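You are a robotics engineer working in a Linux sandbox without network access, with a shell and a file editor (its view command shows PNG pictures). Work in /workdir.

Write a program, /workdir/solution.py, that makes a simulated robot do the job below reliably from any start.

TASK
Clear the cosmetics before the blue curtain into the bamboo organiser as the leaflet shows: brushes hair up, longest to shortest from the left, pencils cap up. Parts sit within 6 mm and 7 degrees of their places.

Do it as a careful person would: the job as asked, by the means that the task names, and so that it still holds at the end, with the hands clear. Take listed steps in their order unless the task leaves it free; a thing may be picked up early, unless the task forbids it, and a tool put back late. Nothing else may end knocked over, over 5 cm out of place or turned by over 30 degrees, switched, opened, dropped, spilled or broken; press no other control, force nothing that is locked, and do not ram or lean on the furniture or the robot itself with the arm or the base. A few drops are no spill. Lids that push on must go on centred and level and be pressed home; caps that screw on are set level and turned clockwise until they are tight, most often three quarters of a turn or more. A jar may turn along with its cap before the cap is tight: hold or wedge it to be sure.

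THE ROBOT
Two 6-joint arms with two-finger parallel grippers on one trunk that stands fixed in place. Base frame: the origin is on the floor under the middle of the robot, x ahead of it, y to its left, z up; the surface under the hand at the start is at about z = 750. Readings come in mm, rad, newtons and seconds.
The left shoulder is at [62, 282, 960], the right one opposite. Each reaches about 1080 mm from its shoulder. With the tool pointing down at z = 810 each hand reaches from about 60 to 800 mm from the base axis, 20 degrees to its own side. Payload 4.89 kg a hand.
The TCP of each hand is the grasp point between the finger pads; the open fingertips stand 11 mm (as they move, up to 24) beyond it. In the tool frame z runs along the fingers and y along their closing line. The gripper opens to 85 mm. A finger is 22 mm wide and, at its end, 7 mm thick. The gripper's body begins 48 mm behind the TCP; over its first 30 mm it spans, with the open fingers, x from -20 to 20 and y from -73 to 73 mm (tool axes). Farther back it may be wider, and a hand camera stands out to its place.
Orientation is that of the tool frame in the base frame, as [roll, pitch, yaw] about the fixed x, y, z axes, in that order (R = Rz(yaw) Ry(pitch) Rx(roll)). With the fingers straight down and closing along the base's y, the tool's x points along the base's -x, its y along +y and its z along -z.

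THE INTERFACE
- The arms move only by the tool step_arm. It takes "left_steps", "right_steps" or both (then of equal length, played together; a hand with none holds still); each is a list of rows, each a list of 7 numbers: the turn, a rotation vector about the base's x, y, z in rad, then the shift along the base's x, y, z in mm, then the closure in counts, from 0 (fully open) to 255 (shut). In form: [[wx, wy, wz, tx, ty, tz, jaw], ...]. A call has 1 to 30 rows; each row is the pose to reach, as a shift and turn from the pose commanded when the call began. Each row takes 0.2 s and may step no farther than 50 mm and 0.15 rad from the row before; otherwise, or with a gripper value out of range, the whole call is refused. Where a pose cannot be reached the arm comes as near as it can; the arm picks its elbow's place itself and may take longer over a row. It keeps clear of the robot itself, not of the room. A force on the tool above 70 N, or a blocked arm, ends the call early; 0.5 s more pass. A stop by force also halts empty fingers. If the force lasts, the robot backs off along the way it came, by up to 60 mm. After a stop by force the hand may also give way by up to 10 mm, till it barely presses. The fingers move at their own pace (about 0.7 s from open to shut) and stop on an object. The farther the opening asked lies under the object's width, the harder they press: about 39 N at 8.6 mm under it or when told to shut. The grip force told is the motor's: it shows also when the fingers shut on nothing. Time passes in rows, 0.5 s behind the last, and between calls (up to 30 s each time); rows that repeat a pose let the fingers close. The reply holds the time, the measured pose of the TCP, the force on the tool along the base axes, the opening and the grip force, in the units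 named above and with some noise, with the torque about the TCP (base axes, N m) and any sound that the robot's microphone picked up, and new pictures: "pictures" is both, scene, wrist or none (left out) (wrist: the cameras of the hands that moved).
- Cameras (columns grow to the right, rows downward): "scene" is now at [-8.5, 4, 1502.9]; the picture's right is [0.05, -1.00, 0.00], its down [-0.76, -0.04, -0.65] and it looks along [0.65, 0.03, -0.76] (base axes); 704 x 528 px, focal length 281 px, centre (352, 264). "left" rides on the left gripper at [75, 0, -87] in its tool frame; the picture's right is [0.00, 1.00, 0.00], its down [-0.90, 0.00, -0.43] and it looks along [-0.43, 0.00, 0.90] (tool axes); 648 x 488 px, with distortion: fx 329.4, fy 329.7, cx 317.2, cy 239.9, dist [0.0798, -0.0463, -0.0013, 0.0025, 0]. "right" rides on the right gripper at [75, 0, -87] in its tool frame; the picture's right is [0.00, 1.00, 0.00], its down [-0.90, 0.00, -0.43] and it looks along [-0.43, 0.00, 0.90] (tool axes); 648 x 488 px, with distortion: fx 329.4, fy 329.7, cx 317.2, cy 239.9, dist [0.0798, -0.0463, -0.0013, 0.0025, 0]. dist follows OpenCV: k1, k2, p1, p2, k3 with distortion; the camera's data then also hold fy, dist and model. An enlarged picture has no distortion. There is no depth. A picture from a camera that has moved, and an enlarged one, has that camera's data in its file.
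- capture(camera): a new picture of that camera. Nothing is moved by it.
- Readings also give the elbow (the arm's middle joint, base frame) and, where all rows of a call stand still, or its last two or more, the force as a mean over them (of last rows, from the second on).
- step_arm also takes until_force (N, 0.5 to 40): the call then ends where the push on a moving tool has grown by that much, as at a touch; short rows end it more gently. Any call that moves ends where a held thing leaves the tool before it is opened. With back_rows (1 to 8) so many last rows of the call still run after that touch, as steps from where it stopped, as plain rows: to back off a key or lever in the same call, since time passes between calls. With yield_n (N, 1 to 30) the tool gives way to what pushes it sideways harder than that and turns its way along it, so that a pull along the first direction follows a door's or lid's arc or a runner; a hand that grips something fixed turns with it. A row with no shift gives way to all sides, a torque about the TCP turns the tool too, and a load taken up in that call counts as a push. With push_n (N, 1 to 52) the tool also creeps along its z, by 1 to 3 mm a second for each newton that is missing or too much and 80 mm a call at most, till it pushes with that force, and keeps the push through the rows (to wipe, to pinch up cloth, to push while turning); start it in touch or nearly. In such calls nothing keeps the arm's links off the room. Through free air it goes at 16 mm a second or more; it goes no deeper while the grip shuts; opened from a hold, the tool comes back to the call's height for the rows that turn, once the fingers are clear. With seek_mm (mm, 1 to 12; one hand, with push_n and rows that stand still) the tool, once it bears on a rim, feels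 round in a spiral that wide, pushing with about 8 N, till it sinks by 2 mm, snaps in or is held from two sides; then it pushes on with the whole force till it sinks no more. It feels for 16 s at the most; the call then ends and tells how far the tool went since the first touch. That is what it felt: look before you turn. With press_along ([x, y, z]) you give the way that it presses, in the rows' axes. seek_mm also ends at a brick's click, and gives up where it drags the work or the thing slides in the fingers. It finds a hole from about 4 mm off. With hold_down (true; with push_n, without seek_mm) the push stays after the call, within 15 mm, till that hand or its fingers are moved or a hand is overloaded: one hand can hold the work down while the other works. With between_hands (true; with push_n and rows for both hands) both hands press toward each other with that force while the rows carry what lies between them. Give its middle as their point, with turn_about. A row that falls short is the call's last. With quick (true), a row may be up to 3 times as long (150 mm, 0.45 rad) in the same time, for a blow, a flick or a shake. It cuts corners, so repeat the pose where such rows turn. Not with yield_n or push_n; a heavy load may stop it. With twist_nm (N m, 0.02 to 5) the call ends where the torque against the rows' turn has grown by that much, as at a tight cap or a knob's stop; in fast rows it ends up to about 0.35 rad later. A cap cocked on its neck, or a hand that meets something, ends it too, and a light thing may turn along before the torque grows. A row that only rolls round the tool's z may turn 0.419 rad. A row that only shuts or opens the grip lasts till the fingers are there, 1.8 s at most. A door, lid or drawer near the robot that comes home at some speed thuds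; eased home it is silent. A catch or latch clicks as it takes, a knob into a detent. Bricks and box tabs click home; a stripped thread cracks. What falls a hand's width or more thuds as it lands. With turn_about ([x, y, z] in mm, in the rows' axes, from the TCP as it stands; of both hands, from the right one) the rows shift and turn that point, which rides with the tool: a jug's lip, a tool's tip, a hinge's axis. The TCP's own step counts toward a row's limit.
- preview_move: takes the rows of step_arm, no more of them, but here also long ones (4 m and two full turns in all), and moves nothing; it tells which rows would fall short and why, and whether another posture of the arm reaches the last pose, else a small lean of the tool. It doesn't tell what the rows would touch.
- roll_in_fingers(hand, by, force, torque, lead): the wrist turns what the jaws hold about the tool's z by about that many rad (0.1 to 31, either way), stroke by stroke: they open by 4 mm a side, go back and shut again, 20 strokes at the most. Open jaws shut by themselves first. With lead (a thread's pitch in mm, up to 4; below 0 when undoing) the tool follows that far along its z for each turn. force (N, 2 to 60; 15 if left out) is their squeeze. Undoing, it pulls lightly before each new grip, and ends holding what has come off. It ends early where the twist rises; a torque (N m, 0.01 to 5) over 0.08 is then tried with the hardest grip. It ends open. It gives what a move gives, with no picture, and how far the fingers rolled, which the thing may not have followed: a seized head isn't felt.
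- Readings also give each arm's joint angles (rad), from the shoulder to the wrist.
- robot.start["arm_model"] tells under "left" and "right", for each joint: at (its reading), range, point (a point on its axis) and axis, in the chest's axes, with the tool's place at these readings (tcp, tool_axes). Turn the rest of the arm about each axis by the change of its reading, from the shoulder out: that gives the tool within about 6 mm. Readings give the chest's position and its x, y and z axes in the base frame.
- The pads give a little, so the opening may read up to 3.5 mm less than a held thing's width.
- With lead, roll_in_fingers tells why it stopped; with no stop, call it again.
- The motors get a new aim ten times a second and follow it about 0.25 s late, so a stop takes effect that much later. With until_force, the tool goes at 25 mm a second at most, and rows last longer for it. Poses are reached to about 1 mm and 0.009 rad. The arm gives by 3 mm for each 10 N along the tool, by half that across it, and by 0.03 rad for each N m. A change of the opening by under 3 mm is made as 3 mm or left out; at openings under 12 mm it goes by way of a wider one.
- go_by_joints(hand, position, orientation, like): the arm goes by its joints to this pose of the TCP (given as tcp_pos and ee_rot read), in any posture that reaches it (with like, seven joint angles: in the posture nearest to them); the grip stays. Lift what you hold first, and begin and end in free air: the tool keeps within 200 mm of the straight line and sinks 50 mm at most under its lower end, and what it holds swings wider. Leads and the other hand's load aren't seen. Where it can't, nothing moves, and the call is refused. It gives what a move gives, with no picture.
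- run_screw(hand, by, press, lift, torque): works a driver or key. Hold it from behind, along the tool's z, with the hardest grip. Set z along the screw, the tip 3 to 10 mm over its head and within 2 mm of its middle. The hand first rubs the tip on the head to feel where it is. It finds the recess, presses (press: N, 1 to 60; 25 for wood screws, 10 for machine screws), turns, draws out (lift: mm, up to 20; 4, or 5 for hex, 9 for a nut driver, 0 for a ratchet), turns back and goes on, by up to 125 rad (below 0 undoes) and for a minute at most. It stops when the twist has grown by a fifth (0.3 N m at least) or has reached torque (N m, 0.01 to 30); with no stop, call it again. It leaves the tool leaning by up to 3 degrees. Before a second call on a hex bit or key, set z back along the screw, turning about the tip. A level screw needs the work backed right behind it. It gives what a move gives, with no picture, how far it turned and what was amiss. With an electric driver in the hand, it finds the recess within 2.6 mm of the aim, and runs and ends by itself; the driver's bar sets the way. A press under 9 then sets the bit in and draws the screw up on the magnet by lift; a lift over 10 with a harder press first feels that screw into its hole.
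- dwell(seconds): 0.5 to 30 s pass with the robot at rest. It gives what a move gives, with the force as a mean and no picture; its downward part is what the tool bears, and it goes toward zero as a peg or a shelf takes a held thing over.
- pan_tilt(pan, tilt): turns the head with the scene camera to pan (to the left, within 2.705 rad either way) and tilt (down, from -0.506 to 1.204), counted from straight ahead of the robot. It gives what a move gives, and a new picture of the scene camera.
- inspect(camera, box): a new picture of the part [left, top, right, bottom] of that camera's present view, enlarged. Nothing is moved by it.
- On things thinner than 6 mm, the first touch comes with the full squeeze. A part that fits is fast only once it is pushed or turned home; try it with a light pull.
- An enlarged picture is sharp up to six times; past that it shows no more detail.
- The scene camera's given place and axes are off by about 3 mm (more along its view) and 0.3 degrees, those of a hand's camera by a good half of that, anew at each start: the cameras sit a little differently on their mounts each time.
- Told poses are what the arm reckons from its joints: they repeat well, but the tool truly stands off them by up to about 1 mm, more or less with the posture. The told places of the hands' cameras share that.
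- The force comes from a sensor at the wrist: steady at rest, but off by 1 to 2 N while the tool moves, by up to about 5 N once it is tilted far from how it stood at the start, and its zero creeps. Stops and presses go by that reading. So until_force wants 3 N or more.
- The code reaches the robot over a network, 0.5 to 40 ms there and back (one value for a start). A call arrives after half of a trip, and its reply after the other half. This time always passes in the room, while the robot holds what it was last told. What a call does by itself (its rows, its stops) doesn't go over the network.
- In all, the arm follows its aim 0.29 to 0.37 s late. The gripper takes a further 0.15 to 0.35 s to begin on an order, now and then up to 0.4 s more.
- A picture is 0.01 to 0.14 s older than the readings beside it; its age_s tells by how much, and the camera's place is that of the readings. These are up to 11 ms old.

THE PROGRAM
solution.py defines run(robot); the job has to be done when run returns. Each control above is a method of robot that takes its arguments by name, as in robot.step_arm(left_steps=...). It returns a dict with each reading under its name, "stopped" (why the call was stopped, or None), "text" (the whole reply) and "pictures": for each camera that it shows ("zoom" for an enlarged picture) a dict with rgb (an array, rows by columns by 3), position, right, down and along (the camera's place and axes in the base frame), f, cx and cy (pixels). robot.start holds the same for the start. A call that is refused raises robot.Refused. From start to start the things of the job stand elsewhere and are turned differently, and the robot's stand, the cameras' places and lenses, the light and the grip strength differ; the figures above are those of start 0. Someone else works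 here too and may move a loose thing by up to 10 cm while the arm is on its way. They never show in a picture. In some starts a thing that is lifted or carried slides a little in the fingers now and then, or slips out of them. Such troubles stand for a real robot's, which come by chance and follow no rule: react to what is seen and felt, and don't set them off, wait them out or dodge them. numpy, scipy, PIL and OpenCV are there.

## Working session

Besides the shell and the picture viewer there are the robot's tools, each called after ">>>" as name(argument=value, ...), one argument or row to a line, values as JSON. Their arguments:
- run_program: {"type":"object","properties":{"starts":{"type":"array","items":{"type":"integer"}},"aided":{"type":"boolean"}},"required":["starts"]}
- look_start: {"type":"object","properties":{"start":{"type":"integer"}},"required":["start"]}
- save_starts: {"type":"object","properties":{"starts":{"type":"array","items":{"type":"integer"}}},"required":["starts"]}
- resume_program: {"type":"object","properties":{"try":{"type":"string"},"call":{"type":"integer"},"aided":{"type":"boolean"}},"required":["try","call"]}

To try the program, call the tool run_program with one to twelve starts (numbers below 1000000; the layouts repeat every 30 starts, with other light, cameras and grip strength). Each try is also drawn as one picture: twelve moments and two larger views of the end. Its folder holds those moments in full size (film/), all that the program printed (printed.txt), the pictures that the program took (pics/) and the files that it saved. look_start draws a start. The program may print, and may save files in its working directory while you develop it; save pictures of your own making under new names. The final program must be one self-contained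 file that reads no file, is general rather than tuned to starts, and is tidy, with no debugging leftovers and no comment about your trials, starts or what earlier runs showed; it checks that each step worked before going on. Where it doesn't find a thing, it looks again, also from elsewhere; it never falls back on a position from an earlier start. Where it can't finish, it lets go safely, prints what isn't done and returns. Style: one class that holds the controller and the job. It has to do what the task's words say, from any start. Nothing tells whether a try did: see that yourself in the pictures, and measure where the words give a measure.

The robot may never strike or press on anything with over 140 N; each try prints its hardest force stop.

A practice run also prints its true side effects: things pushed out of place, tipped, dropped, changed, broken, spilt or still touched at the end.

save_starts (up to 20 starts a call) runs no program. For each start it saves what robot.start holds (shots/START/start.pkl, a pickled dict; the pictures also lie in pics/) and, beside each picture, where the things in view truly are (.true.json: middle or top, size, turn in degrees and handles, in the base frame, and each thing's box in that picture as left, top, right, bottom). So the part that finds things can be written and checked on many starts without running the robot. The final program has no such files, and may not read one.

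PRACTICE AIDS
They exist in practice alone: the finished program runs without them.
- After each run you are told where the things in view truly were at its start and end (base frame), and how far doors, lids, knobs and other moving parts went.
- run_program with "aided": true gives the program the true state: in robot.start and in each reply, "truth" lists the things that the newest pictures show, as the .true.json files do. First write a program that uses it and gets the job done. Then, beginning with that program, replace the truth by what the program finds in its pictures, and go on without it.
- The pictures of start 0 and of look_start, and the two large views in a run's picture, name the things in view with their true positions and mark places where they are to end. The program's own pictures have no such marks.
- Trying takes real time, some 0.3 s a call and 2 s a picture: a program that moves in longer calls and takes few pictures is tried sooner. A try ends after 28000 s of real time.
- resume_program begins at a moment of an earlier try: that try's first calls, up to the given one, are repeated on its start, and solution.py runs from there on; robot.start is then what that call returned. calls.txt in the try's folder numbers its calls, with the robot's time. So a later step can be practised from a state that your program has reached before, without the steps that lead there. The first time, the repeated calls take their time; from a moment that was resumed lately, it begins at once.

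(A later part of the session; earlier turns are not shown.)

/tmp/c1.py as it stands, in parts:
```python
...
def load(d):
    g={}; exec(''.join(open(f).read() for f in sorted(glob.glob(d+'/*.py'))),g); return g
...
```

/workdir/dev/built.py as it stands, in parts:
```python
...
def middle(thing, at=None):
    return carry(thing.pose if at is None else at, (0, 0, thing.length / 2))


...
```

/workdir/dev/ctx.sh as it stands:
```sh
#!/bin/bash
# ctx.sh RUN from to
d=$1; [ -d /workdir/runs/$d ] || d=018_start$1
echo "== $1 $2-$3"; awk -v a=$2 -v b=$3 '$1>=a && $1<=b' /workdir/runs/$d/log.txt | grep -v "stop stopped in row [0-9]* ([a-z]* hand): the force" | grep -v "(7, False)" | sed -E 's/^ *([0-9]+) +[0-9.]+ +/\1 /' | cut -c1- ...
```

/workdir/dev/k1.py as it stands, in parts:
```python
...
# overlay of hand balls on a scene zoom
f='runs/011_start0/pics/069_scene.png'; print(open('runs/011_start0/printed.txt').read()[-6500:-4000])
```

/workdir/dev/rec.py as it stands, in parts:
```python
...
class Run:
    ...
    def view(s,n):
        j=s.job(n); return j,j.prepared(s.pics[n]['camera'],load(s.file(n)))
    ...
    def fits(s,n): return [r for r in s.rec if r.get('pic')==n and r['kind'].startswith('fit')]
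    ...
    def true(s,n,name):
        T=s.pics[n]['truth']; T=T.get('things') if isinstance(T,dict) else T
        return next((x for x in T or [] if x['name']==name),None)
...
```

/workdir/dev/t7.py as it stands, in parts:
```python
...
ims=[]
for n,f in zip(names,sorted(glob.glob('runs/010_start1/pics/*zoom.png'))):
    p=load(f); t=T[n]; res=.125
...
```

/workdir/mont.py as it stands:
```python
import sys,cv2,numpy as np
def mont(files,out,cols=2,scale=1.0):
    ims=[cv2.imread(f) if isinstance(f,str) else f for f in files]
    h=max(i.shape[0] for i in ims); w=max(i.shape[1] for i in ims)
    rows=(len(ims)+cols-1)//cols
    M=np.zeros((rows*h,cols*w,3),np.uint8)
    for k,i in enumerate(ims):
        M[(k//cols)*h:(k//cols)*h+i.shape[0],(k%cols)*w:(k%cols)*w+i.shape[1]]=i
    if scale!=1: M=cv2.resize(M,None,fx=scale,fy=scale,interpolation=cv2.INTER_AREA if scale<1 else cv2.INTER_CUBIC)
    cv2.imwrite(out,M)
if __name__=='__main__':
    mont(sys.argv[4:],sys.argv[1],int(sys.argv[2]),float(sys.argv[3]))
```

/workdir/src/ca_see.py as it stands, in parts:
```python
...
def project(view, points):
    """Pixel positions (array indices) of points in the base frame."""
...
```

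```bash
cd /workdir; dev/ctx.sh 031_start239 196 225 170; dev/ctx.sh 031_start239 590 622 170; dev/ctx.sh 031_start242 648 682 170; grep -h "LEAN\|LIFT" runs/031_*/log.txt | cut -c1-120
```

```text
== 031_start239 196-225
196 feel (1.2, 4.0) True left to go [-0.8 -0.6  5.9] F [-1.7 -0.2 -0.7]
199 feel (1.2, 4.0) True left to go [-0.  -0.4  6.5] F [-1.1 -0.3  0.3]
202 feel (1.2, 4.0) True left to go [-0.7 -0.6  4.7] F [-1.  -0.4 -0.1]
205 feel (1.2, 4.0) True left to go [0.2 0.2 6.5] F [-1.1 -0.5  0.3]
208 feel (1.2, 4.0) True left to go [-0.  -0.3  6.2] F [-1.2 -0.5  0.4]
209 INSERT blush brush False w 13.7 25.2
212 feel (5.0, 6.0) False left to go [-0.2  0.1  0.1] F [ 0.8 -0.6 -0.8]
213 feel (2.5, 4.0) False left to go [ 0.3 -0.1 -0. ] F [ 1.1 -0.7  1.9]
214 feel (0.8,) True left to go [-0.1  0.2  4.9] F [ 0.6 -0.9 -0.2]
217 LAY_DOWN blush brush None w 25.6 25.2
217 PUT_ASIDE blush brush None w 25.6 25.2
221 organiser [10.5  4.   0. ] yaw -24.0 sup 0.86 [611.5 314.5   0. ]
== 031_start239 590-622
591 fit_resting cleansing balm jar (2.5, False) d [-2. -0. -0.] score 0.64 share 1.00 true-est [ 0.3 -0.6 -9.1] tilt 0 yaw -59.0
591 fit_leaning cleansing balm jar  d [-2. -0. -0.] score 0.64 share 1.00 true-est [ 0.3 -0.6 -9.1] tilt 0 yaw -59.0
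591 WITHDRAW cleansing balm jar None w 83.5 63.4
591 PLAN face powder jar -> ('face powder jar', 'left', 'room 8.0 gap 75', array([ 577.6, -411.3,  791. ,  -19.9,   28.5,    0. ]), None) 0.1s
594 fit_resting face powder jar (8, False) d [ 0.4 -0.3  0. ] score 0.71 share 1.00 true-est [-1.  -0.4 -4.2] tilt 0 yaw -100.0
595 fit_resting face powder jar (1.5, False) d [ 0.3 -0.3  0. ] score 0.59 share 1.00 true-est [-1.3 -0.1 -4.2] tilt 0 yaw -100.0
598 feel (4.5, 4.0) False left to go [-0.5 -0.4  0.6] F [ 0.6 -1.7 -0.4]
599 GRASP face powder jar True w 61.2 63.7
600 stop stopped in row 5 (left hand): the held thing left the tool; the comman [] [ 571.  -391.1  827.8] [ 1.  -1.4 -0.2] 9.4
600 INSERT face powder jar False w 9.4 63.7
601 LOSE face powder jar
601 LAY_DOWN face powder jar None w 0.0 63.7
601 PUT_ASIDE face powder jar None w 0.0 63.7
606 search 1 found ['face powder jar'] missing []
609 fit_resting face powder jar (8, True) d [-2.5  3.8  0. ] score 0.78 share 1.00 true-est [ 0.1 -0.6 -4.2] tilt 0 yaw -100.0
610 fit_resting face powder jar (1.5, False) d [-0.2  0.1  0. ] score 0.61 share 1.00 true-est [ 0.3 -0.7 -4.2] tilt 0 yaw -100.0
610 SURVEY  None w 85.3 63.7
610 PLAN face powder jar -> ('face powder jar', 'left', 'room 8.0 gap 75', array([ 579.7, -413.3,  791. ,  -19.9,   28.5,    0. ]), None) 0.1s
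612 fit_resting face powder jar (8, False) d [ 1.1 -1.1  0. ] score 0.71 share 1.00 true-est [-0.8  0.4 -4.2] tilt 0 yaw -100.0
613 fit_resting face powder jar (1.5, False) d [0.3 0.1 0. ] score 0.56 share 1.00 true-est [-1.1  0.3 -4.2] tilt 0 yaw -100.0
616 feel (4.5, 4.0) False left to go [-0.1  0.5  0.5] F [ 1.4 -1.2 -0.5]
617 GRASP face powder jar True w 61.2 63.7
621 feel (5.0, 6.0) False left to go [-0.3  0.1  0.3] F [ 0.3 -0.6 -1.3]
622 organiser [0.4 0.2 0. ] yaw -1.1 sup 0.54 [612.2 315.3  -0.4]
== 031_start242 648-682
648 feel (1.2, 4.0) False left to go [-0.  -0.1  0.1] F [-1.  -0.1 -0.1]
649 feel (4.0, 7.0) False left to go [ 0.1 -0.  -0.4] F [-0.7 -0.1 -0.5]
650 feel (0.8, 3.0) True left to go [-0.  -0.1  9.4] F [-0.8  0.1  0.7]
651 RELEASE cleansing balm jar foot [ 0.1 -0.1  1.4] lean [-0.1 -0. ]
651 INSERT cleansing balm jar True w 82.8 85.2
653 fit_resting cleansing balm jar (2.5, False) d [ 0.2 -1.2  0. ] score 0.78 share 1.00 true-est [ 1.3  0.5 -9.1] tilt 0 yaw -119.0
653 fit_leaning cleansing balm jar  d [ 0.2 -1.2  0. ] score 0.78 share 1.00 true-est [ 1.3  0.5 -9.1] tilt 0 yaw -119.0
653 WITHDRAW cleansing balm jar None w 82.8 85.2
653 PLAN face powder jar -> ('face powder jar', 'left', 'room 8.0 gap 75', array([ 823.5, -316.4,  787. ,  -39.8,   54.2,   -0. ]), None) 0.0s
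656 fit_resting face powder jar (8, False) d [ 1.3 -0.4  0. ] score 0.49 share 0.83 true-est [ 1.2  0.8 -4.2] tilt 0 yaw -100.0
657 fit_resting face powder jar (1.5, False) d [-1.2  1.   0. ] score 0.36 share 0.82 true-est [ 2.4 -0.2 -4.2] tilt 0 yaw -100.0
657 GRASP face powder jar False w 82.8 85.2
661 fit_resting face powder jar (8, True) d [-0.2  0.4  0. ] score 0.77 share 1.00 true-est [ 2.7 -0.  -4.2] tilt 0 yaw -100.0
662 fit_resting face powder jar (1.5, False) d [ 0.4 -0.4  0. ] score 0.66 share 1.00 true-est [ 2.3  0.4 -4.2] tilt 0 yaw -100.0
662 PLAN face powder jar -> ('face powder jar', 'left', 'room 8.0 gap 75', array([ 823.7, -316.4,  787. ,  -49.7,   54.2,    0. ]), None) 0.0s
666 fit_resting face powder jar (8, False) d [ 1.3 -0.2  0. ] score 0.51 share 0.82 true-est [ 1.   0.5 -4.2] tilt 0 yaw -100.0
667 fit_resting face powder jar (1.5, False) d [-1.   1.2  0. ] score 0.40 share 0.81 true-est [ 2.1 -0.7 -4.2] tilt 0 yaw -100.0
667 GRASP face powder jar False w 82.8 85.2
671 fit_resting face powder jar (8, True) d [-0.4  0.2  0. ] score 0.77 share 1.00 true-est [ 2.8  0.1 -4.2] tilt 0 yaw -100.0
672 fit_resting face powder jar (1.5, False) d [ 0.2 -0.4  0. ] score 0.66 share 1.00 true-est [ 2.6  0.5 -4.2] tilt 0 yaw -100.0
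672 PLAN face powder jar -> ('face powder jar', 'right', 'room 8.0 gap 75', array([ 823.4, -316.5,  787. ,    0. ,   -0. ,    0. ]), array([680.8, -55.6, 773.2])) 0.4s
674 fit_resting face powder jar (8, False) d [0.9 0.6 0. ] score 0.73 share 1.00 true-est [ 1.7 -0.1 -4.2] tilt 0 yaw -100.0
675 fit_resting face powder jar (1.5, False) d [ 0.  -0.1  0. ] score 0.63 share 1.00 true-est [ 1.7 -0.  -4.2] tilt 0 yaw -100.0
678 feel (4.5, 4.0) False left to go [-0.3  0.3  0.1] F [0.1 0.4 0.3]
679 GRASP face powder jar True w 82.8 61.2
682 feel (5.0, 6.0) False left to go [-0.2  0.3  0.1] F [ 0.7  0.5 -0.9]
 114  182.4 LEAN powder brush est 6.0 [-5.8  1.6] c [-7.2  1.9] true 6 [-6.8  1.4]
 118  194.7 LIFT_OUT powder brush True w 12.0 85.2
 132  219.2 LEAN powder brush est 1.2 [ 1.1 -0.2] c [4.  1.1] true 1 [4.2 1.4]
 174  305.5 LEAN eyeliner brush est 1.4 [1.3 0.5] c [ 3.3 -0.5] true 2 [3.2 0.4]
  93  129.1 LEAN powder brush est 1.6 [1.6 0.2] c [4.4 1.6] true 2 [4.2 2.5]
 118  175.4 LEAN eyeliner brush est 5.1 [-0.3  5.1] c [1.3 4.8] true 6 [1.3 5.5]
 102  153.5 LEAN powder brush est 2.4 [2.4 0.3] c [5.1 1.9] true 3 [5.3 2.4]
 127  199.8 LEAN eyeliner brush est 1.2 [1.2 0.2] c [ 4.  -0.7] true 2 [ 3.3 -0.6]
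  90  129.2 LEAN powder brush est 2.4 [ 2.3 -0.2] c [5.  1.3] true 3 [4.3 0.8]
 114  174.6 LEAN eyeliner brush est 1.9 [1.4 1.3] c [3.8 1.9] true 2 [2.3 1.8]
 115  177.5 LEAN powder brush est 2.4 [2.3 0.4] c [4.7 1.5] true 2 [4.8 1.9]
 140  223.6 LEAN eyeliner brush est 0.5 [ 0.4 -0.3] c [3.7 0.3] true 1 [2.8 0.9]
 105  156.7 LEAN powder brush est 3.1 [ 2.8 -1.2] c [5.3 0.1] true 3 [6.2 0.1]
 109  168.7 LIFT_OUT powder brush True w 12.0 85.2
 123  192.2 LEAN powder brush est 5.7 [-3.4 -4.6] c [-3.6 -7.1] true 6 [-1.8 -5.9]
 127  204.4 LIFT_OUT powder brush True w 12.0 85.2
 141  228.3 LEAN powder brush est 6.0 [-3.4 -4.9] c [-3.2 -7.1] true 6 [-1.8 -6.9]
 145  240.5 LIFT_OUT powder brush True w 12.5 85.2
 159  264.5 LEAN powder brush est 5.9 [ 0.2 -5.9] c [ 0.7 -7.7] true 7 [ 2.2 -6.9]
 163  276.6 LIFT_OUT powder brush True w 12.5 85.2
 177  301.2 LEAN powder brush est 1.5 [ 1.5 -0.1] c [4.8 1.3] true 1 [5.2 1.1]
 219  386.9 LEAN eyeliner brush est 3.2 [ 2.5 -2. ] c [ 4.6 -2.1] true 4 [ 5.2 -1.9]
```

```bash
cd /workdir; sed -n '/^def cap_evidence/,$p' src/ca_see.py; ls pics | head -80
```

```text
def cap_evidence(view, thing, at):
    """Above 0 where a pencil's print lies toward this pose's foot and its seam toward the top."""
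    along = np.linspace(0, thing.length, 4 * int(thing.length) + 1)
    strip = sample(view.log, skin(view, thing, at, along, thing.parts[0][1])).mean(2)
    strip = cv2.GaussianBlur(strip, (0, 0), 1.2)
    busy = np.abs(np.gradient(strip, axis=1)).mean(0)
    groove = np.median(cv2.blur(strip, (15, 1)) - strip, 0)
    printed, seam = np.abs(along / thing.length - 0.3) < 0.11, np.abs(along - thing.seam) < 2
    print_ratio = np.log(np.median(busy[printed]) / np.median(busy[printed[::-1]]))
    if abs(print_ratio) > 0.5:
        return print_ratio
    return 10 * (groove[seam].max() - groove[seam[::-1]].max())


def nozzle_turn(view, thing, at):
    """The turn about its axis that lays a pump bottle's nozzle on the white streak, or None."""
    reach, height = thing.nozzle
    turns = np.arange(-np.pi, np.pi, 0.01)
    poses = at @ flat_poses(turns[:, None] * UP)
    lines = [[(x, y, height - 2.5 * (x / reach) ** 3) for x in np.linspace(15, reach - 2, 10)]
             for y in (-1.5, 0, 1.5, -4.5, 4.5)]
    pixels = project(view, carry(poses, np.reshape(lines, (-1, 3)))).reshape(len(turns), 5, -1, 2)
    reds, free = sample(view.log[..., 0], pixels), sample(view.free, pixels) > 0.99
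    contrast = np.minimum(reds[:, :3].mean(1)[:, None] - reds[:, 3:], 0.8).mean(1)
    trust = (0.7 + 0.3 * free.all(1)) * (reds > 1).all(1)  # less where other things lie behind it
    scores = (contrast * trust).mean(1)
    peak = turns[scores.argmax()]
    top = (scores - 0.8 * scores.max()).clip(0) * (np.abs(wrap(turns - peak)) < 0.2)
    return peak + top @ wrap(turns - peak) / top.sum() if scores.max() > 0.42 else None


def turned_right(view, thing, at):
    """A resting thing's pose with its cap, nozzle or front the right way round, or None."""
    if thing.seam:
        evidence = cap_evidence(view, thing, at)
        return None if abs(evidence) < 0.1 else at if evidence > 0 else reversed_pose(thing, at)
    if thing.nozzle:
        turn = nozzle_turn(view, thing, at)
        return None if turn is None else at @ spin(turn)
    if thing.square:
        return at @ spin(-np.pi / 2 * np.round(heading(thing, at) / (np.pi / 2)))
    return at
a.png
b.png
c.png
m0.png
m1.png
m10.png
m13.png
m18.png
m2.png
m22.png
m27.png
m28.png
m3.png
m30.png
m34.png
m35.png
m36.png
m38.png
m39.png
m41.png
m44.png
m47.png
m5.png
m50.png
m57.png
m58.png
m7.png
org766.png
org816.png
```

```bash
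cd /workdir; ls pics | tail -n +32; python3 - <<'EOF'
import json,glob
for s in range(30):
    T=json.load(open(glob.glob(f'/workdir/shots/{s}/pics/*scene.true.json')[0]))
    T=T['things'] if isinstance(T,dict) else T
    x=[t for t in T if t['name']=='foundation bottle']
    print(s,x and (x[0]['yaw'],x[0]['size']),end='; ')
print(x)
EOF
dev/ctx.sh 031_start239 175 196 170
```

```text
0 (-84.0, [34.0, 34.0, 54.0]); 1 (-84.0, [34.0, 34.0, 54.0]); 2 (129.0, [34.0, 34.0, 54.0]); 3 (-84.0, [34.0, 34.0, 54.0]); 4 (-84.0, [34.0, 34.0, 54.0]); 5 (-84.0, [34.0, 34.0, 54.0]); 6 (-84.0, [34.0, 34.0, 54.0]); 7 (-84.0, [34.0, 34.0, 54.0]); 8 (-84.0, [34.0, 34.0, 54.0]); 9 (-75.0, [34.0, 34.0, 54.0]); 10 (-85.0, [34.0, 34.0, 54.0]); 11 (-84.0, [34.0, 34.0, 54.0]); 12 (-84.0, [34.0, 34.0, 54.0]); 13 (-84.0, [34.0, 34.0, 54.0]); 14 (-84.0, [34.0, 34.0, 54.0]); 15 (-84.0, [34.0, 34.0, 54.0]); 16 (-84.0, [34.0, 34.0, 54.0]); 17 (-84.0, [34.0, 34.0, 54.0]); 18 (-81.0, [34.0, 34.0, 54.0]); 19 (-84.0, [34.0, 34.0, 54.0]); 20 (-84.0, [34.0, 34.0, 54.0]); 21 (-84.0, [34.0, 34.0, 54.0]); 22 (-88.0, [34.0, 34.0, 54.0]); 23 (-84.0, [34.0, 34.0, 54.0]); 24 (-84.0, [34.0, 34.0, 54.0]); 25 (-84.0, [34.0, 34.0, 54.0]); 26 (-84.0, [34.0, 34.0, 54.0]); 27 (-93.0, [34.0, 34.0, 54.0]); 28 (-60.0, [34.0, 34.0, 54.0]); 29 (-84.0, [34.0, 34.0, 54.0]); [{'name': 'foundation bottle', 'centre': [742.0, -68.0, 777.0], 'size': [34.0, 34.0, 54.0], 'yaw': -84.0, 'tilt': 0, 'foot_top_z': [750.0, 804.0], 'box': [364, 255, 374, 266]}]
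== 031_start239 175-196
176 feel (5.0, 6.0) False left to go [ 0.1 -0.4 -0.2] F [ 0.1  0.1 -0.3]
177 feel (2.5, 4.0) False left to go [0.2 0.  0.3] F [ 0.4  0.6 -0.3]
178 feel (0.8,) True left to go [ 0.2 -0.3  4.8] F [-0.1  0.4  0.8]
181 LAY_DOWN blush brush None w 18.0 25.2
181 PLAN blush brush -> ('blush brush', 'left', 'room 8.0 gap 25', array([541.8,   6.8, 777.2,  89.5, -28.5,   0. ]), None) 0.3s
184 fit_resting blush brush (8, False) d [ 0.  -0.5  0.3] score 0.80 share 1.00 true-est [-0.3 -1.   0. ] tilt 89 yaw -90.0
185 fit_resting blush brush (1.5, False) d [-0.  -0.1  0. ] score 0.77 share 1.00 true-est [-0.4 -1.   0. ] tilt 89 yaw -90.0
188 feel (4.5, 4.0) False left to go [0.1 0.3 0.3] F [ 0.2 -0.9  0. ]
189 feel (0.8,) True left to go [-0.   0.5  2.7] F [ 0.7 -1.1  0.8]
191 GRASP blush brush True w 13.7 25.2
193 feel (5.0, 6.0) False left to go [-0.2  0.1 -0.5] F [-1.7 -0.5  0.2]
194 organiser [-0.1 -0.1  0. ] yaw -2.1 sup 0.82 [611.7 314.6  -0.4]
196 feel (1.2, 4.0) True left to go [-0.8 -0.6  5.9] F [-1.7 -0.2 -0.7]
```

View /workdir/runs/031_start242/film.png

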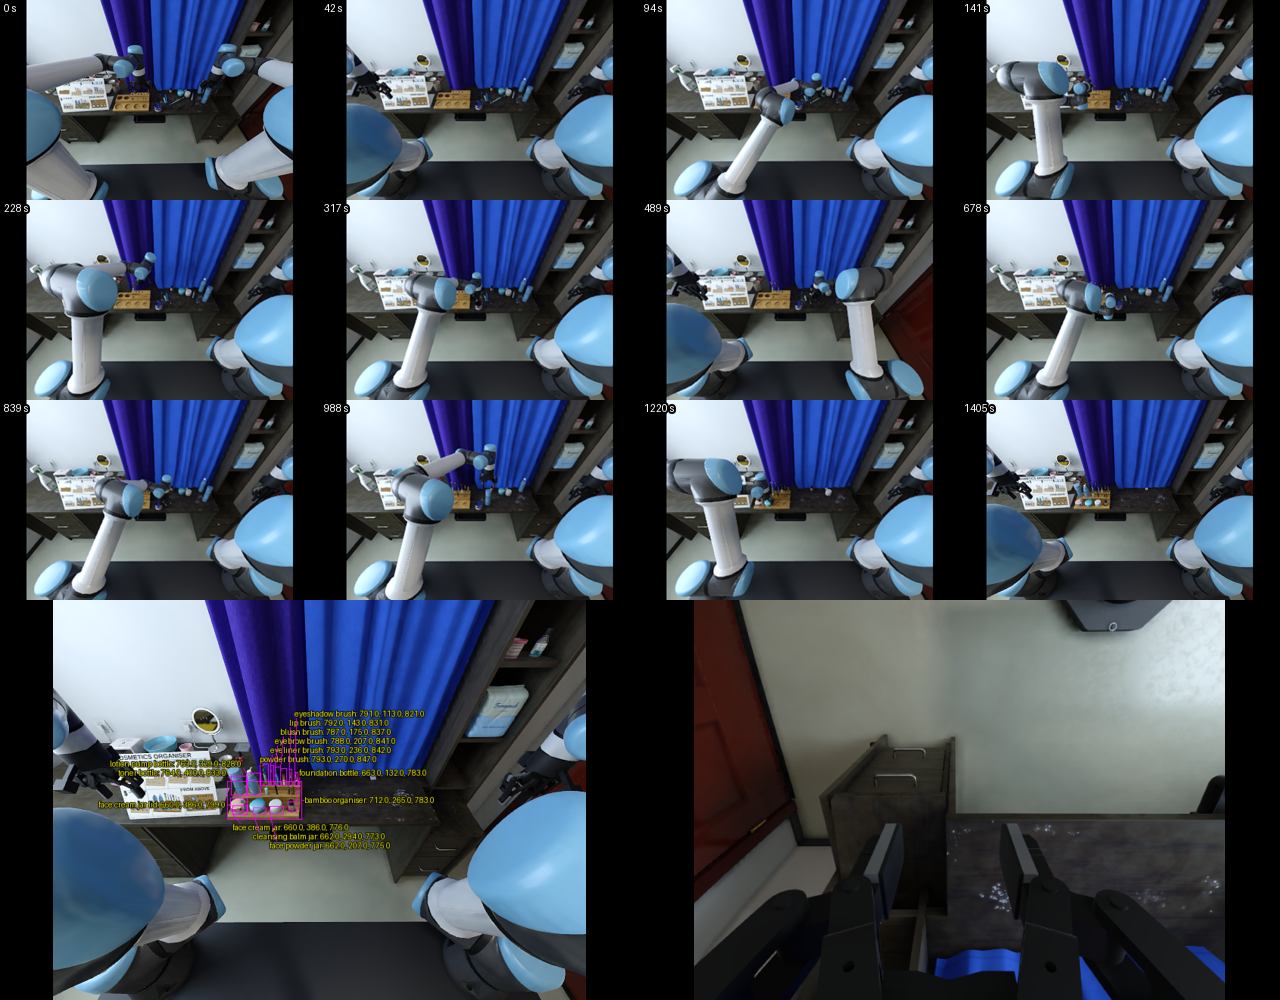

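```bash
cd /workdir/dev; export OMP_NUM_THREADS=1; cat > m4.py <<'EOF'
from rec import *
ims=[]
for run in ('031_start242','031_start241'):
    R=Run(run); ns=[r['pic'] for r in R.rec if r['kind']=='fit_resting' and r['name']=='foundation bottle' and r['args'][1] in (1.5,2.5)]
    ns=sorted(set(ns)); print(run,ns)
    for n in ns[:1]+ns[-3:]:
        j,v=R.view(n); r=[r for r in R.fits(n) if r['name']=='foundation bottle'][-1]
        c=project(v,middle(j.by['foundation bottle'],r['out'][0])[None])[0]; d=np.linalg.norm(r['out'][0][:3,3]-v.eye); h=v.fx*55/d
        im=cv2.getRectSubPix(R.im(n),(int(2*h),int(2*h)),tuple(map(float,c))); ims.append(cv2.resize(im,(450,450),interpolation=cv2.INTER_CUBIC))
mont(ims,'/workdir/pics/a.png',4)
EOF
python3 m4.py; ls /workdir/*.png /workdir/runs/00[24-8]*/ | head -60
```

```text
031_start242 [46, 711, 726, 740, 742]
031_start241 [48, 554, 569, 571]
/workdir/runs/002_start1/:
pics

/workdir/runs/004_start1/:
calls.txt
film
film.png
pics
printed.txt
solution.py

/workdir/runs/005_start1/:
calls.txt
film
film.png
pics
printed.txt
solution.py

/workdir/runs/006_start1/:
calls.txt
film
film.png
pics
printed.txt
solution.py

/workdir/runs/007_start1/:
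calls.txt
film
film.png
pics
printed.txt
solution.py

/workdir/runs/008_start1/:
calls.txt
film
film.png
pics
printed.txt
solution.pyls: cannot access '/workdir/*.png': No such file or directory
```

View /workdir/pics/a.png

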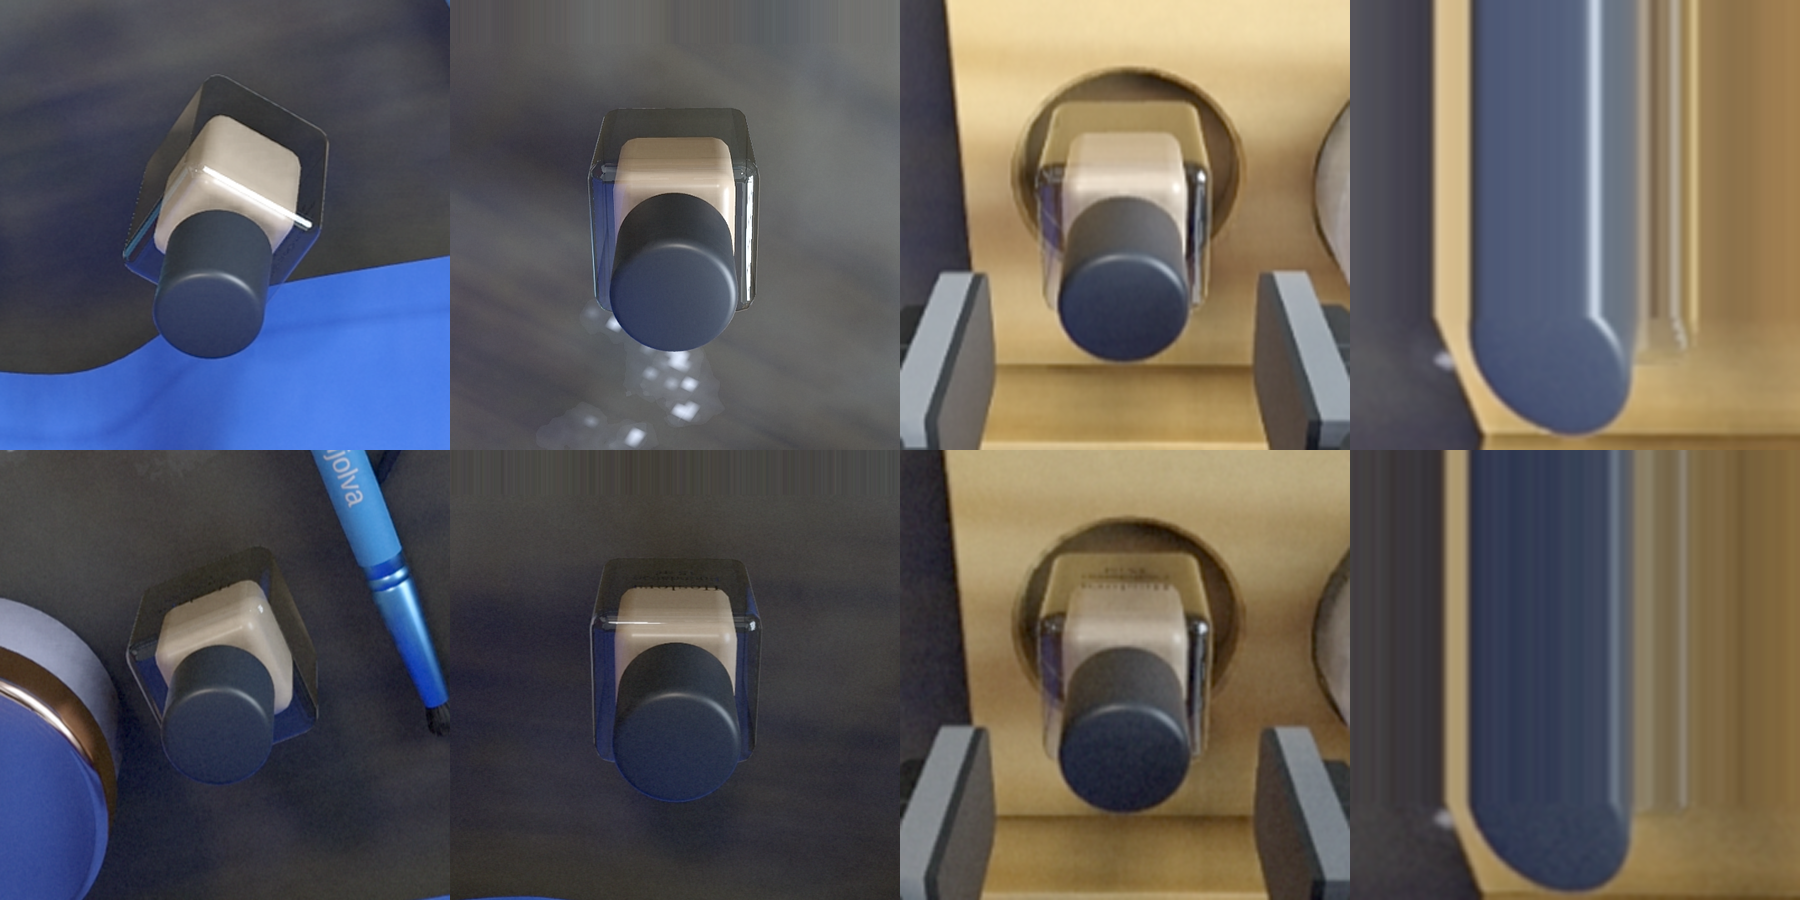

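```bash
cd /workdir/dev; cat > m5.py <<'EOF'
from lib import *
fs=[]
for d in ('002_start1','004_start1','005_start1','010_start1','011_start0'):
    fs+=sorted(glob.glob(f'/workdir/runs/{d}/pics/*.png'))
out=[]
for f in fs:
    im=cv2.imread(f); g=im.min(2); out.append(((g>150).mean(),f))
out.sort(reverse=True)
print(out[:12])
mont([cv2.putText(cv2.resize(cv2.imread(f),(480,360)),f[14:],(4,16),0,.5,(0,0,255)) for _,f in out[:12]],'/workdir/pics/a.png',4)
EOF
python3 m5.py
```

```text
[(np.float64(0.5628282110881543), '/workdir/runs/005_start1/pics/003_zoom.png'), (np.float64(0.5525514376721763), '/workdir/runs/005_start1/pics/002_zoom.png'), (np.float64(0.39286867252066116), '/workdir/runs/005_start1/pics/004_zoom.png'), (np.float64(0.3558131026170799), '/workdir/runs/005_start1/pics/005_zoom.png'), (np.float64(0.34556054149449034), '/workdir/runs/005_start1/pics/001_zoom.png'), (np.float64(0.21936337809917356), '/workdir/runs/004_start1/pics/001_scene.png'), (np.float64(0.20178256284435261), '/workdir/runs/011_start0/pics/092_scene.png'), (np.float64(0.20009577307162535), '/workdir/runs/011_start0/pics/000_scene.png'), (np.float64(0.17153602789256198), '/workdir/runs/011_start0/pics/112_scene.png'), (np.float64(0.17104102100550964), '/workdir/runs/011_start0/pics/069_scene.png'), (np.float64(0.16464090478650137), '/workdir/runs/010_start1/pics/000_scene.png'), (np.float64(0.16464090478650137), '/workdir/runs/005_start1/pics/000_scene.png')]
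```

View /workdir/pics/a.png

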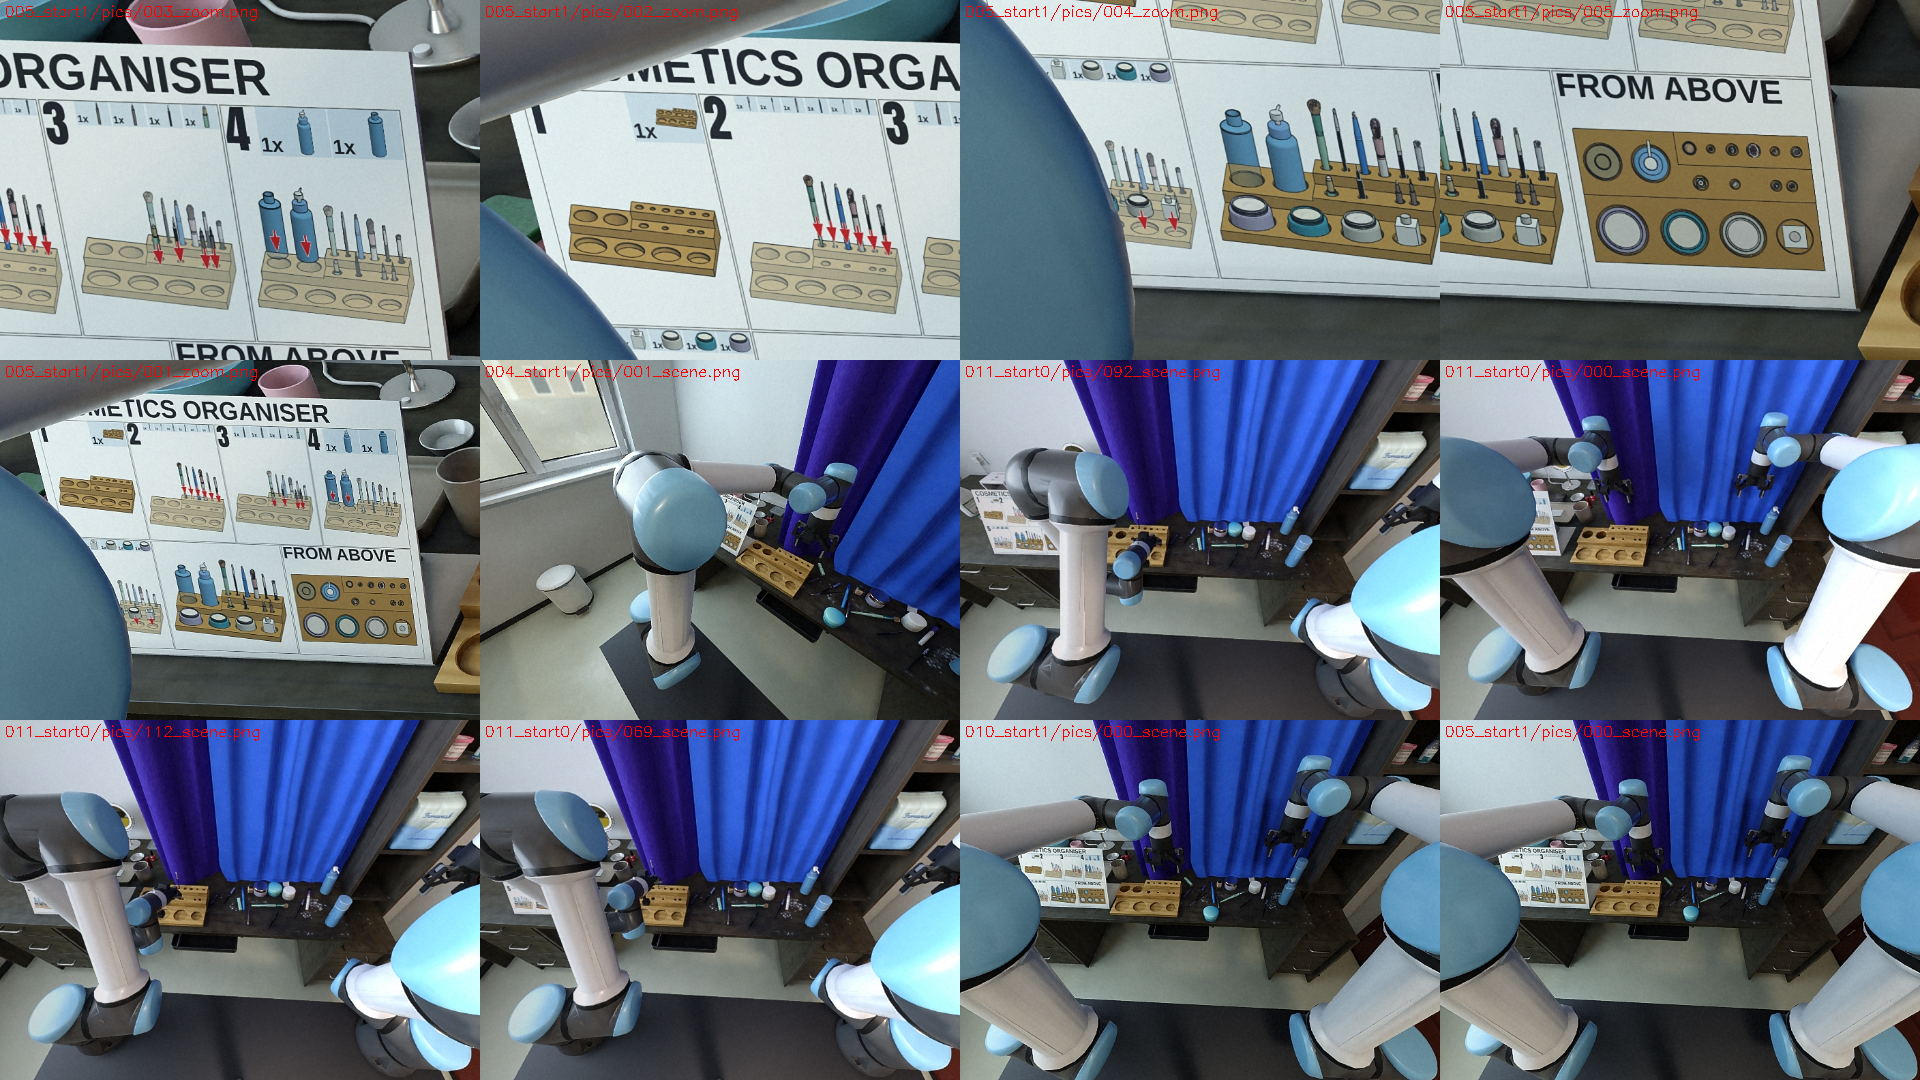

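```bash
cd /workdir/dev; export OMP_NUM_THREADS=1; cat q3.py; python3 q3.py 031; grep -h "LEAN eyeliner" ../runs/02[5-9]*/log.txt ../runs/031*/log.txt | awk '{print $7}' | sort -n | tr '\n' ' '; echo; grep -h "LIFT_OUT eyel" ../runs/02[4-9]*/log.txt | cut -c1-60
```

```text
from rec import *
import collections
D=collections.defaultdict(list)
for d in sorted(sum([glob.glob(f'/workdir/runs/{p}_*') for p in sys.argv[1:]],[])):
    R=Run(d); o=np.array(truth(int(R.dir.split('start')[1])%30)['bamboo organiser']['centre'][:2])
    for name,spec in THINGS.items():
        last=None
        for n,r in R.pics.items():
            x=R.true(n,name)
            if x and r['things'][name][2]: last=(np.hypot(*(x['centre'][:2]-o-spec['hole'][:2])),x['tilt'],x['centre'][2],x['yaw'])
        if last: D[name].append(last)
for n,v in D.items():
    v=np.array(v); print(f'{n:20s} n={len(v)} off',np.round(np.sort(v[:,0])[[len(v)//2,-3,-2,-1]],1),'tilt',np.sort(v[:,1])[[len(v)//2,-3,-2,-1]],'z',v[:,2].min(),v[:,2].max(), np.sort(v[:,3]) if THINGS[n].get('turns') else '')
powder brush         n=6 off [5.1 5.1 5.1 5.4] tilt [2. 2. 3. 3.] z 847.0 847.0 
eyeliner brush       n=6 off [3.6 3.6 4.5 5.1] tilt [2. 2. 4. 6.] z 842.0 842.0 
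eyebrow brush        n=6 off [1.  1.  1.  1.4] tilt [0. 0. 0. 0.] z 841.0 841.0 
blush brush          n=6 off [1.  1.  1.4 2.2] tilt [0. 0. 0. 0.] z 837.0 837.0 
lip brush            n=6 off [3.6 3.6 3.6 3.6] tilt [3. 3. 4. 5.] z 831.0 831.0 
eyeshadow brush      n=4 off [2.2 2.2 2.2 2.2] tilt [3. 3. 3. 3.] z 821.0 821.0 
lip balm             n=6 off [1. 1. 1. 2.] tilt [0. 0. 0. 0.] z 792.0 792.0 [-180. -180. -180.  167.  180.  180.]
eyeliner pen         n=6 off [1.  1.  1.4 2.2] tilt [0. 0. 0. 0.] z 806.0 806.0 
eyebrow pencil       n=6 off [1.  1.  1.  2.2] tilt [0. 0. 0. 0.] z 795.0 795.0 
lip liner            n=6 off [1.4 1.4 1.4 2. ] tilt [0. 0. 0. 0.] z 798.0 798.0 
toner bottle         n=6 off [1.  1.  1.4 1.4] tilt [0. 0. 0. 0.] z 833.0 833.0 
lotion pump bottle   n=6 off [1.  1.  1.  1.4] tilt [0. 0. 0. 0.] z 828.0 828.0 [-92. -91. -91. -91. -89. -87.]
face cream jar       n=6 off [1.4 1.4 1.4 2.2] tilt [0. 0. 0. 0.] z 776.0 776.0 
cleansing balm jar   n=6 off [1.  1.  1.4 2.2] tilt [0. 0. 0. 0.] z 773.0 773.0 
face powder jar      n=6 off [1.5 1.5 1.5 1.8] tilt [0. 0. 0. 0.] z 775.0 775.0 
foundation bottle    n=6 off [1.1 1.1 1.1 1.1] tilt [0. 0. 0. 0.] z 783.0 783.0 [-90. -90. -90. -90.  90.  90.]
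0.5 0.9 1.2 1.3 1.4 1.4 1.7 1.9 1.9 1.9 2.3 2.3 2.4 2.5 2.5 2.6 2.7 2.7 2.7 2.8 2.9 3.1 3.1 3.2 3.2 3.4 3.5 3.6 3.7 3.8 3.8 3.9 4.1 4.1 4.3 4.5 4.5 5.1 5.1 5.4 5.8 
 152  255.5 LIFT_OUT eyeliner brush True w 5.3 85.2
 140  205.4 LIFT_OUT eyeliner brush False w 12.8 85.2
```

```bash
cd /workdir/dev; export OMP_NUM_THREADS=1; python3 q3.py 025 028 029 | grep "lip balm\|lotion\|foundation" -A1 | cut -c1-260; cat > m6.py <<'EOF'
from rec import *
R=Run(sys.argv[1]); last=None
for n,r in R.pics.items():
    x=R.true(n,sys.argv[2])
    if x and (x['centre'],x['yaw'],x['tilt'])!=last: last=(x['centre'],x['yaw'],x['tilt']); print(n,last)
EOF
python3 m6.py 031_start239 'lip balm'; grep -n "lip balm" ../runs/031_start239/log.txt | cut -c1-170 | tail -22
```

```text
lip balm             n=34 off [  1.    2.2   2.2 157.4] tilt [0. 0. 0. 0.] z 792.0 792.0 [-180. -180. -180. -180. -180. -180. -180. -180. -180. -180. -180. -180. -180. -180. -180. -179. -179. -179. -179. -172. -171.   78.  169.  176.  179.  180.  180.  180.
  180.  180.  180.  180.  180.  180.]
--
lotion pump bottle   n=33 off [1.4 2.2 2.2 2.2] tilt [0. 0. 0. 0.] z 828.0 828.0 [-94. -92. -92. -91. -91. -91. -91. -91. -91. -91. -90. -90. -90. -90. -89. -89. -89. -89. -89. -89. -88. -88. -88. -88. -88. -87. -87. -87. -87. -87. -86. -86. -86.]
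face cream jar       n=33 off [1.  2.  2.2 3.2] tilt [0. 0. 0. 0.] z 776.0 776.0 
--
foundation bottle    n=34 off [  0.5   1.5   2.5 146.6] tilt [0. 0. 0. 0.] z 783.0 783.0 [-100.  -91.  -91.  -91.  -90.  -90.  -90.  -90.  -90.  -90.  -90.  -90.  -90.  -90.  -90.  -90.  -90.  -90.  -90.  -90.  -90.  -90.  -90.  -90.  -90.  -90.  -90.  -90.
  -90.  -90.  -90.  -89.  -89.   90.]
5 ([649.0, -15.0, 757.0], -174.0, 90)
356 ([580.0, -4.0, 757.0], 90.0, 90)
366 ([638.0, 309.0, 850.0], 166.0, 1)
373 ([638.0, 309.0, 792.0], 167.0, 0)
19:  37   55.5    fit_resting lip balm (8, True) d [-0.  -0.7  0.7] score 0.89 share 0.95 true-est [-1.1 -0.2  0. ] tilt 90 yaw -174.0
20:  38   55.5    fit_resting lip balm (1.5, False) d [-0.  -0.3 -0.5] score 0.85 share 0.98 true-est [-1.5 -0.6  0. ] tilt 90 yaw -174.0
21:  38   55.5    fit_resting lip balm (7, False) d [-0.  -0.3 -0.5] score 0.85 share 0.98 true-est [-1.5 -0.6  0. ] tilt 90 yaw -174.0
22:  38   55.5    cap_evidence lip balm -2.605
275: 338  580.1 PLAN lip balm -> ('lip balm', 'left', 'room 8.0 gap 24', array([655.8, -13.5, 774.9,  10.3,   0. ,  -0. ]), array([581.9,  -4.9, 757. ])) 0.3s
276: 340  585.2    fit_resting lip balm (8, False) d [-0.   0.   1.1] score 0.88 share 1.00 true-est [-2.6 -0.8  0. ] tilt 90 yaw -174.0
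277: 341  585.2    fit_resting lip balm (1.5, False) d [-0.  -0.2 -0.4] score 0.83 share 1.00 true-est [-2.3 -0.5  0. ] tilt 90 yaw -174.0
278: 341  585.2    fit_resting lip balm (7, False) d [-0.  -0.2 -0.4] score 0.83 share 1.00 true-est [-2.3 -0.5  0. ] tilt 90 yaw -174.0
282: 347  596.0 GRASP lip balm True w 13.7 25.2
287: 354  606.6 LAY_DOWN lip balm None w 23.8 25.2
288: 354  606.6 PLAN lip balm -> ('lip balm', 'left', 'room 8.0 gap 24', array([614.4,  -4.9, 777.2,   0. , -28.5,   0. ]), None) 0.1s
289: 356  610.4    fit_resting lip balm (8, False) d [-0.   0.9  0.5] score 0.85 share 1.00 true-est [-2.5 -0.   0. ] tilt 90 yaw 90.0
290: 357  610.4    fit_resting lip balm (1.5, False) d [ 0.   0.5 -0.1] score 0.63 share 1.00 true-est [-2.4 -0.5  0. ] tilt 90 yaw 90.0
291: 357  610.4    fit_resting lip balm (7, False) d [ 0.   0.5 -0.1] score 0.63 share 1.00 true-est [-2.4 -0.5  0. ] tilt 90 yaw 90.0
295: 363  620.8 GRASP lip balm True w 14.4 25.2
302: 371  639.0    RELEASE lip balm foot [0.3 0.2 0.9] lean [-0.1 -0. ]
303: 371  639.0 INSERT lip balm True w 20.5 25.2
304: 373  640.4    fit_leaning lip balm  d [-0.  -0.4 -0. ] score 0.66 share 1.00 true-est [ 0.2 -0.7 -2.1] tilt 0 yaw 167.0
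305: 373  640.4 WITHDRAW lip balm None w 20.5 25.2
540: 649 1194.5    fit_leaning lip balm  d [ 0.  -0.1 -0. ] score 0.70 share 1.00 true-est [ 0.2 -0.6 -2.1] tilt 0 yaw 167.0
```

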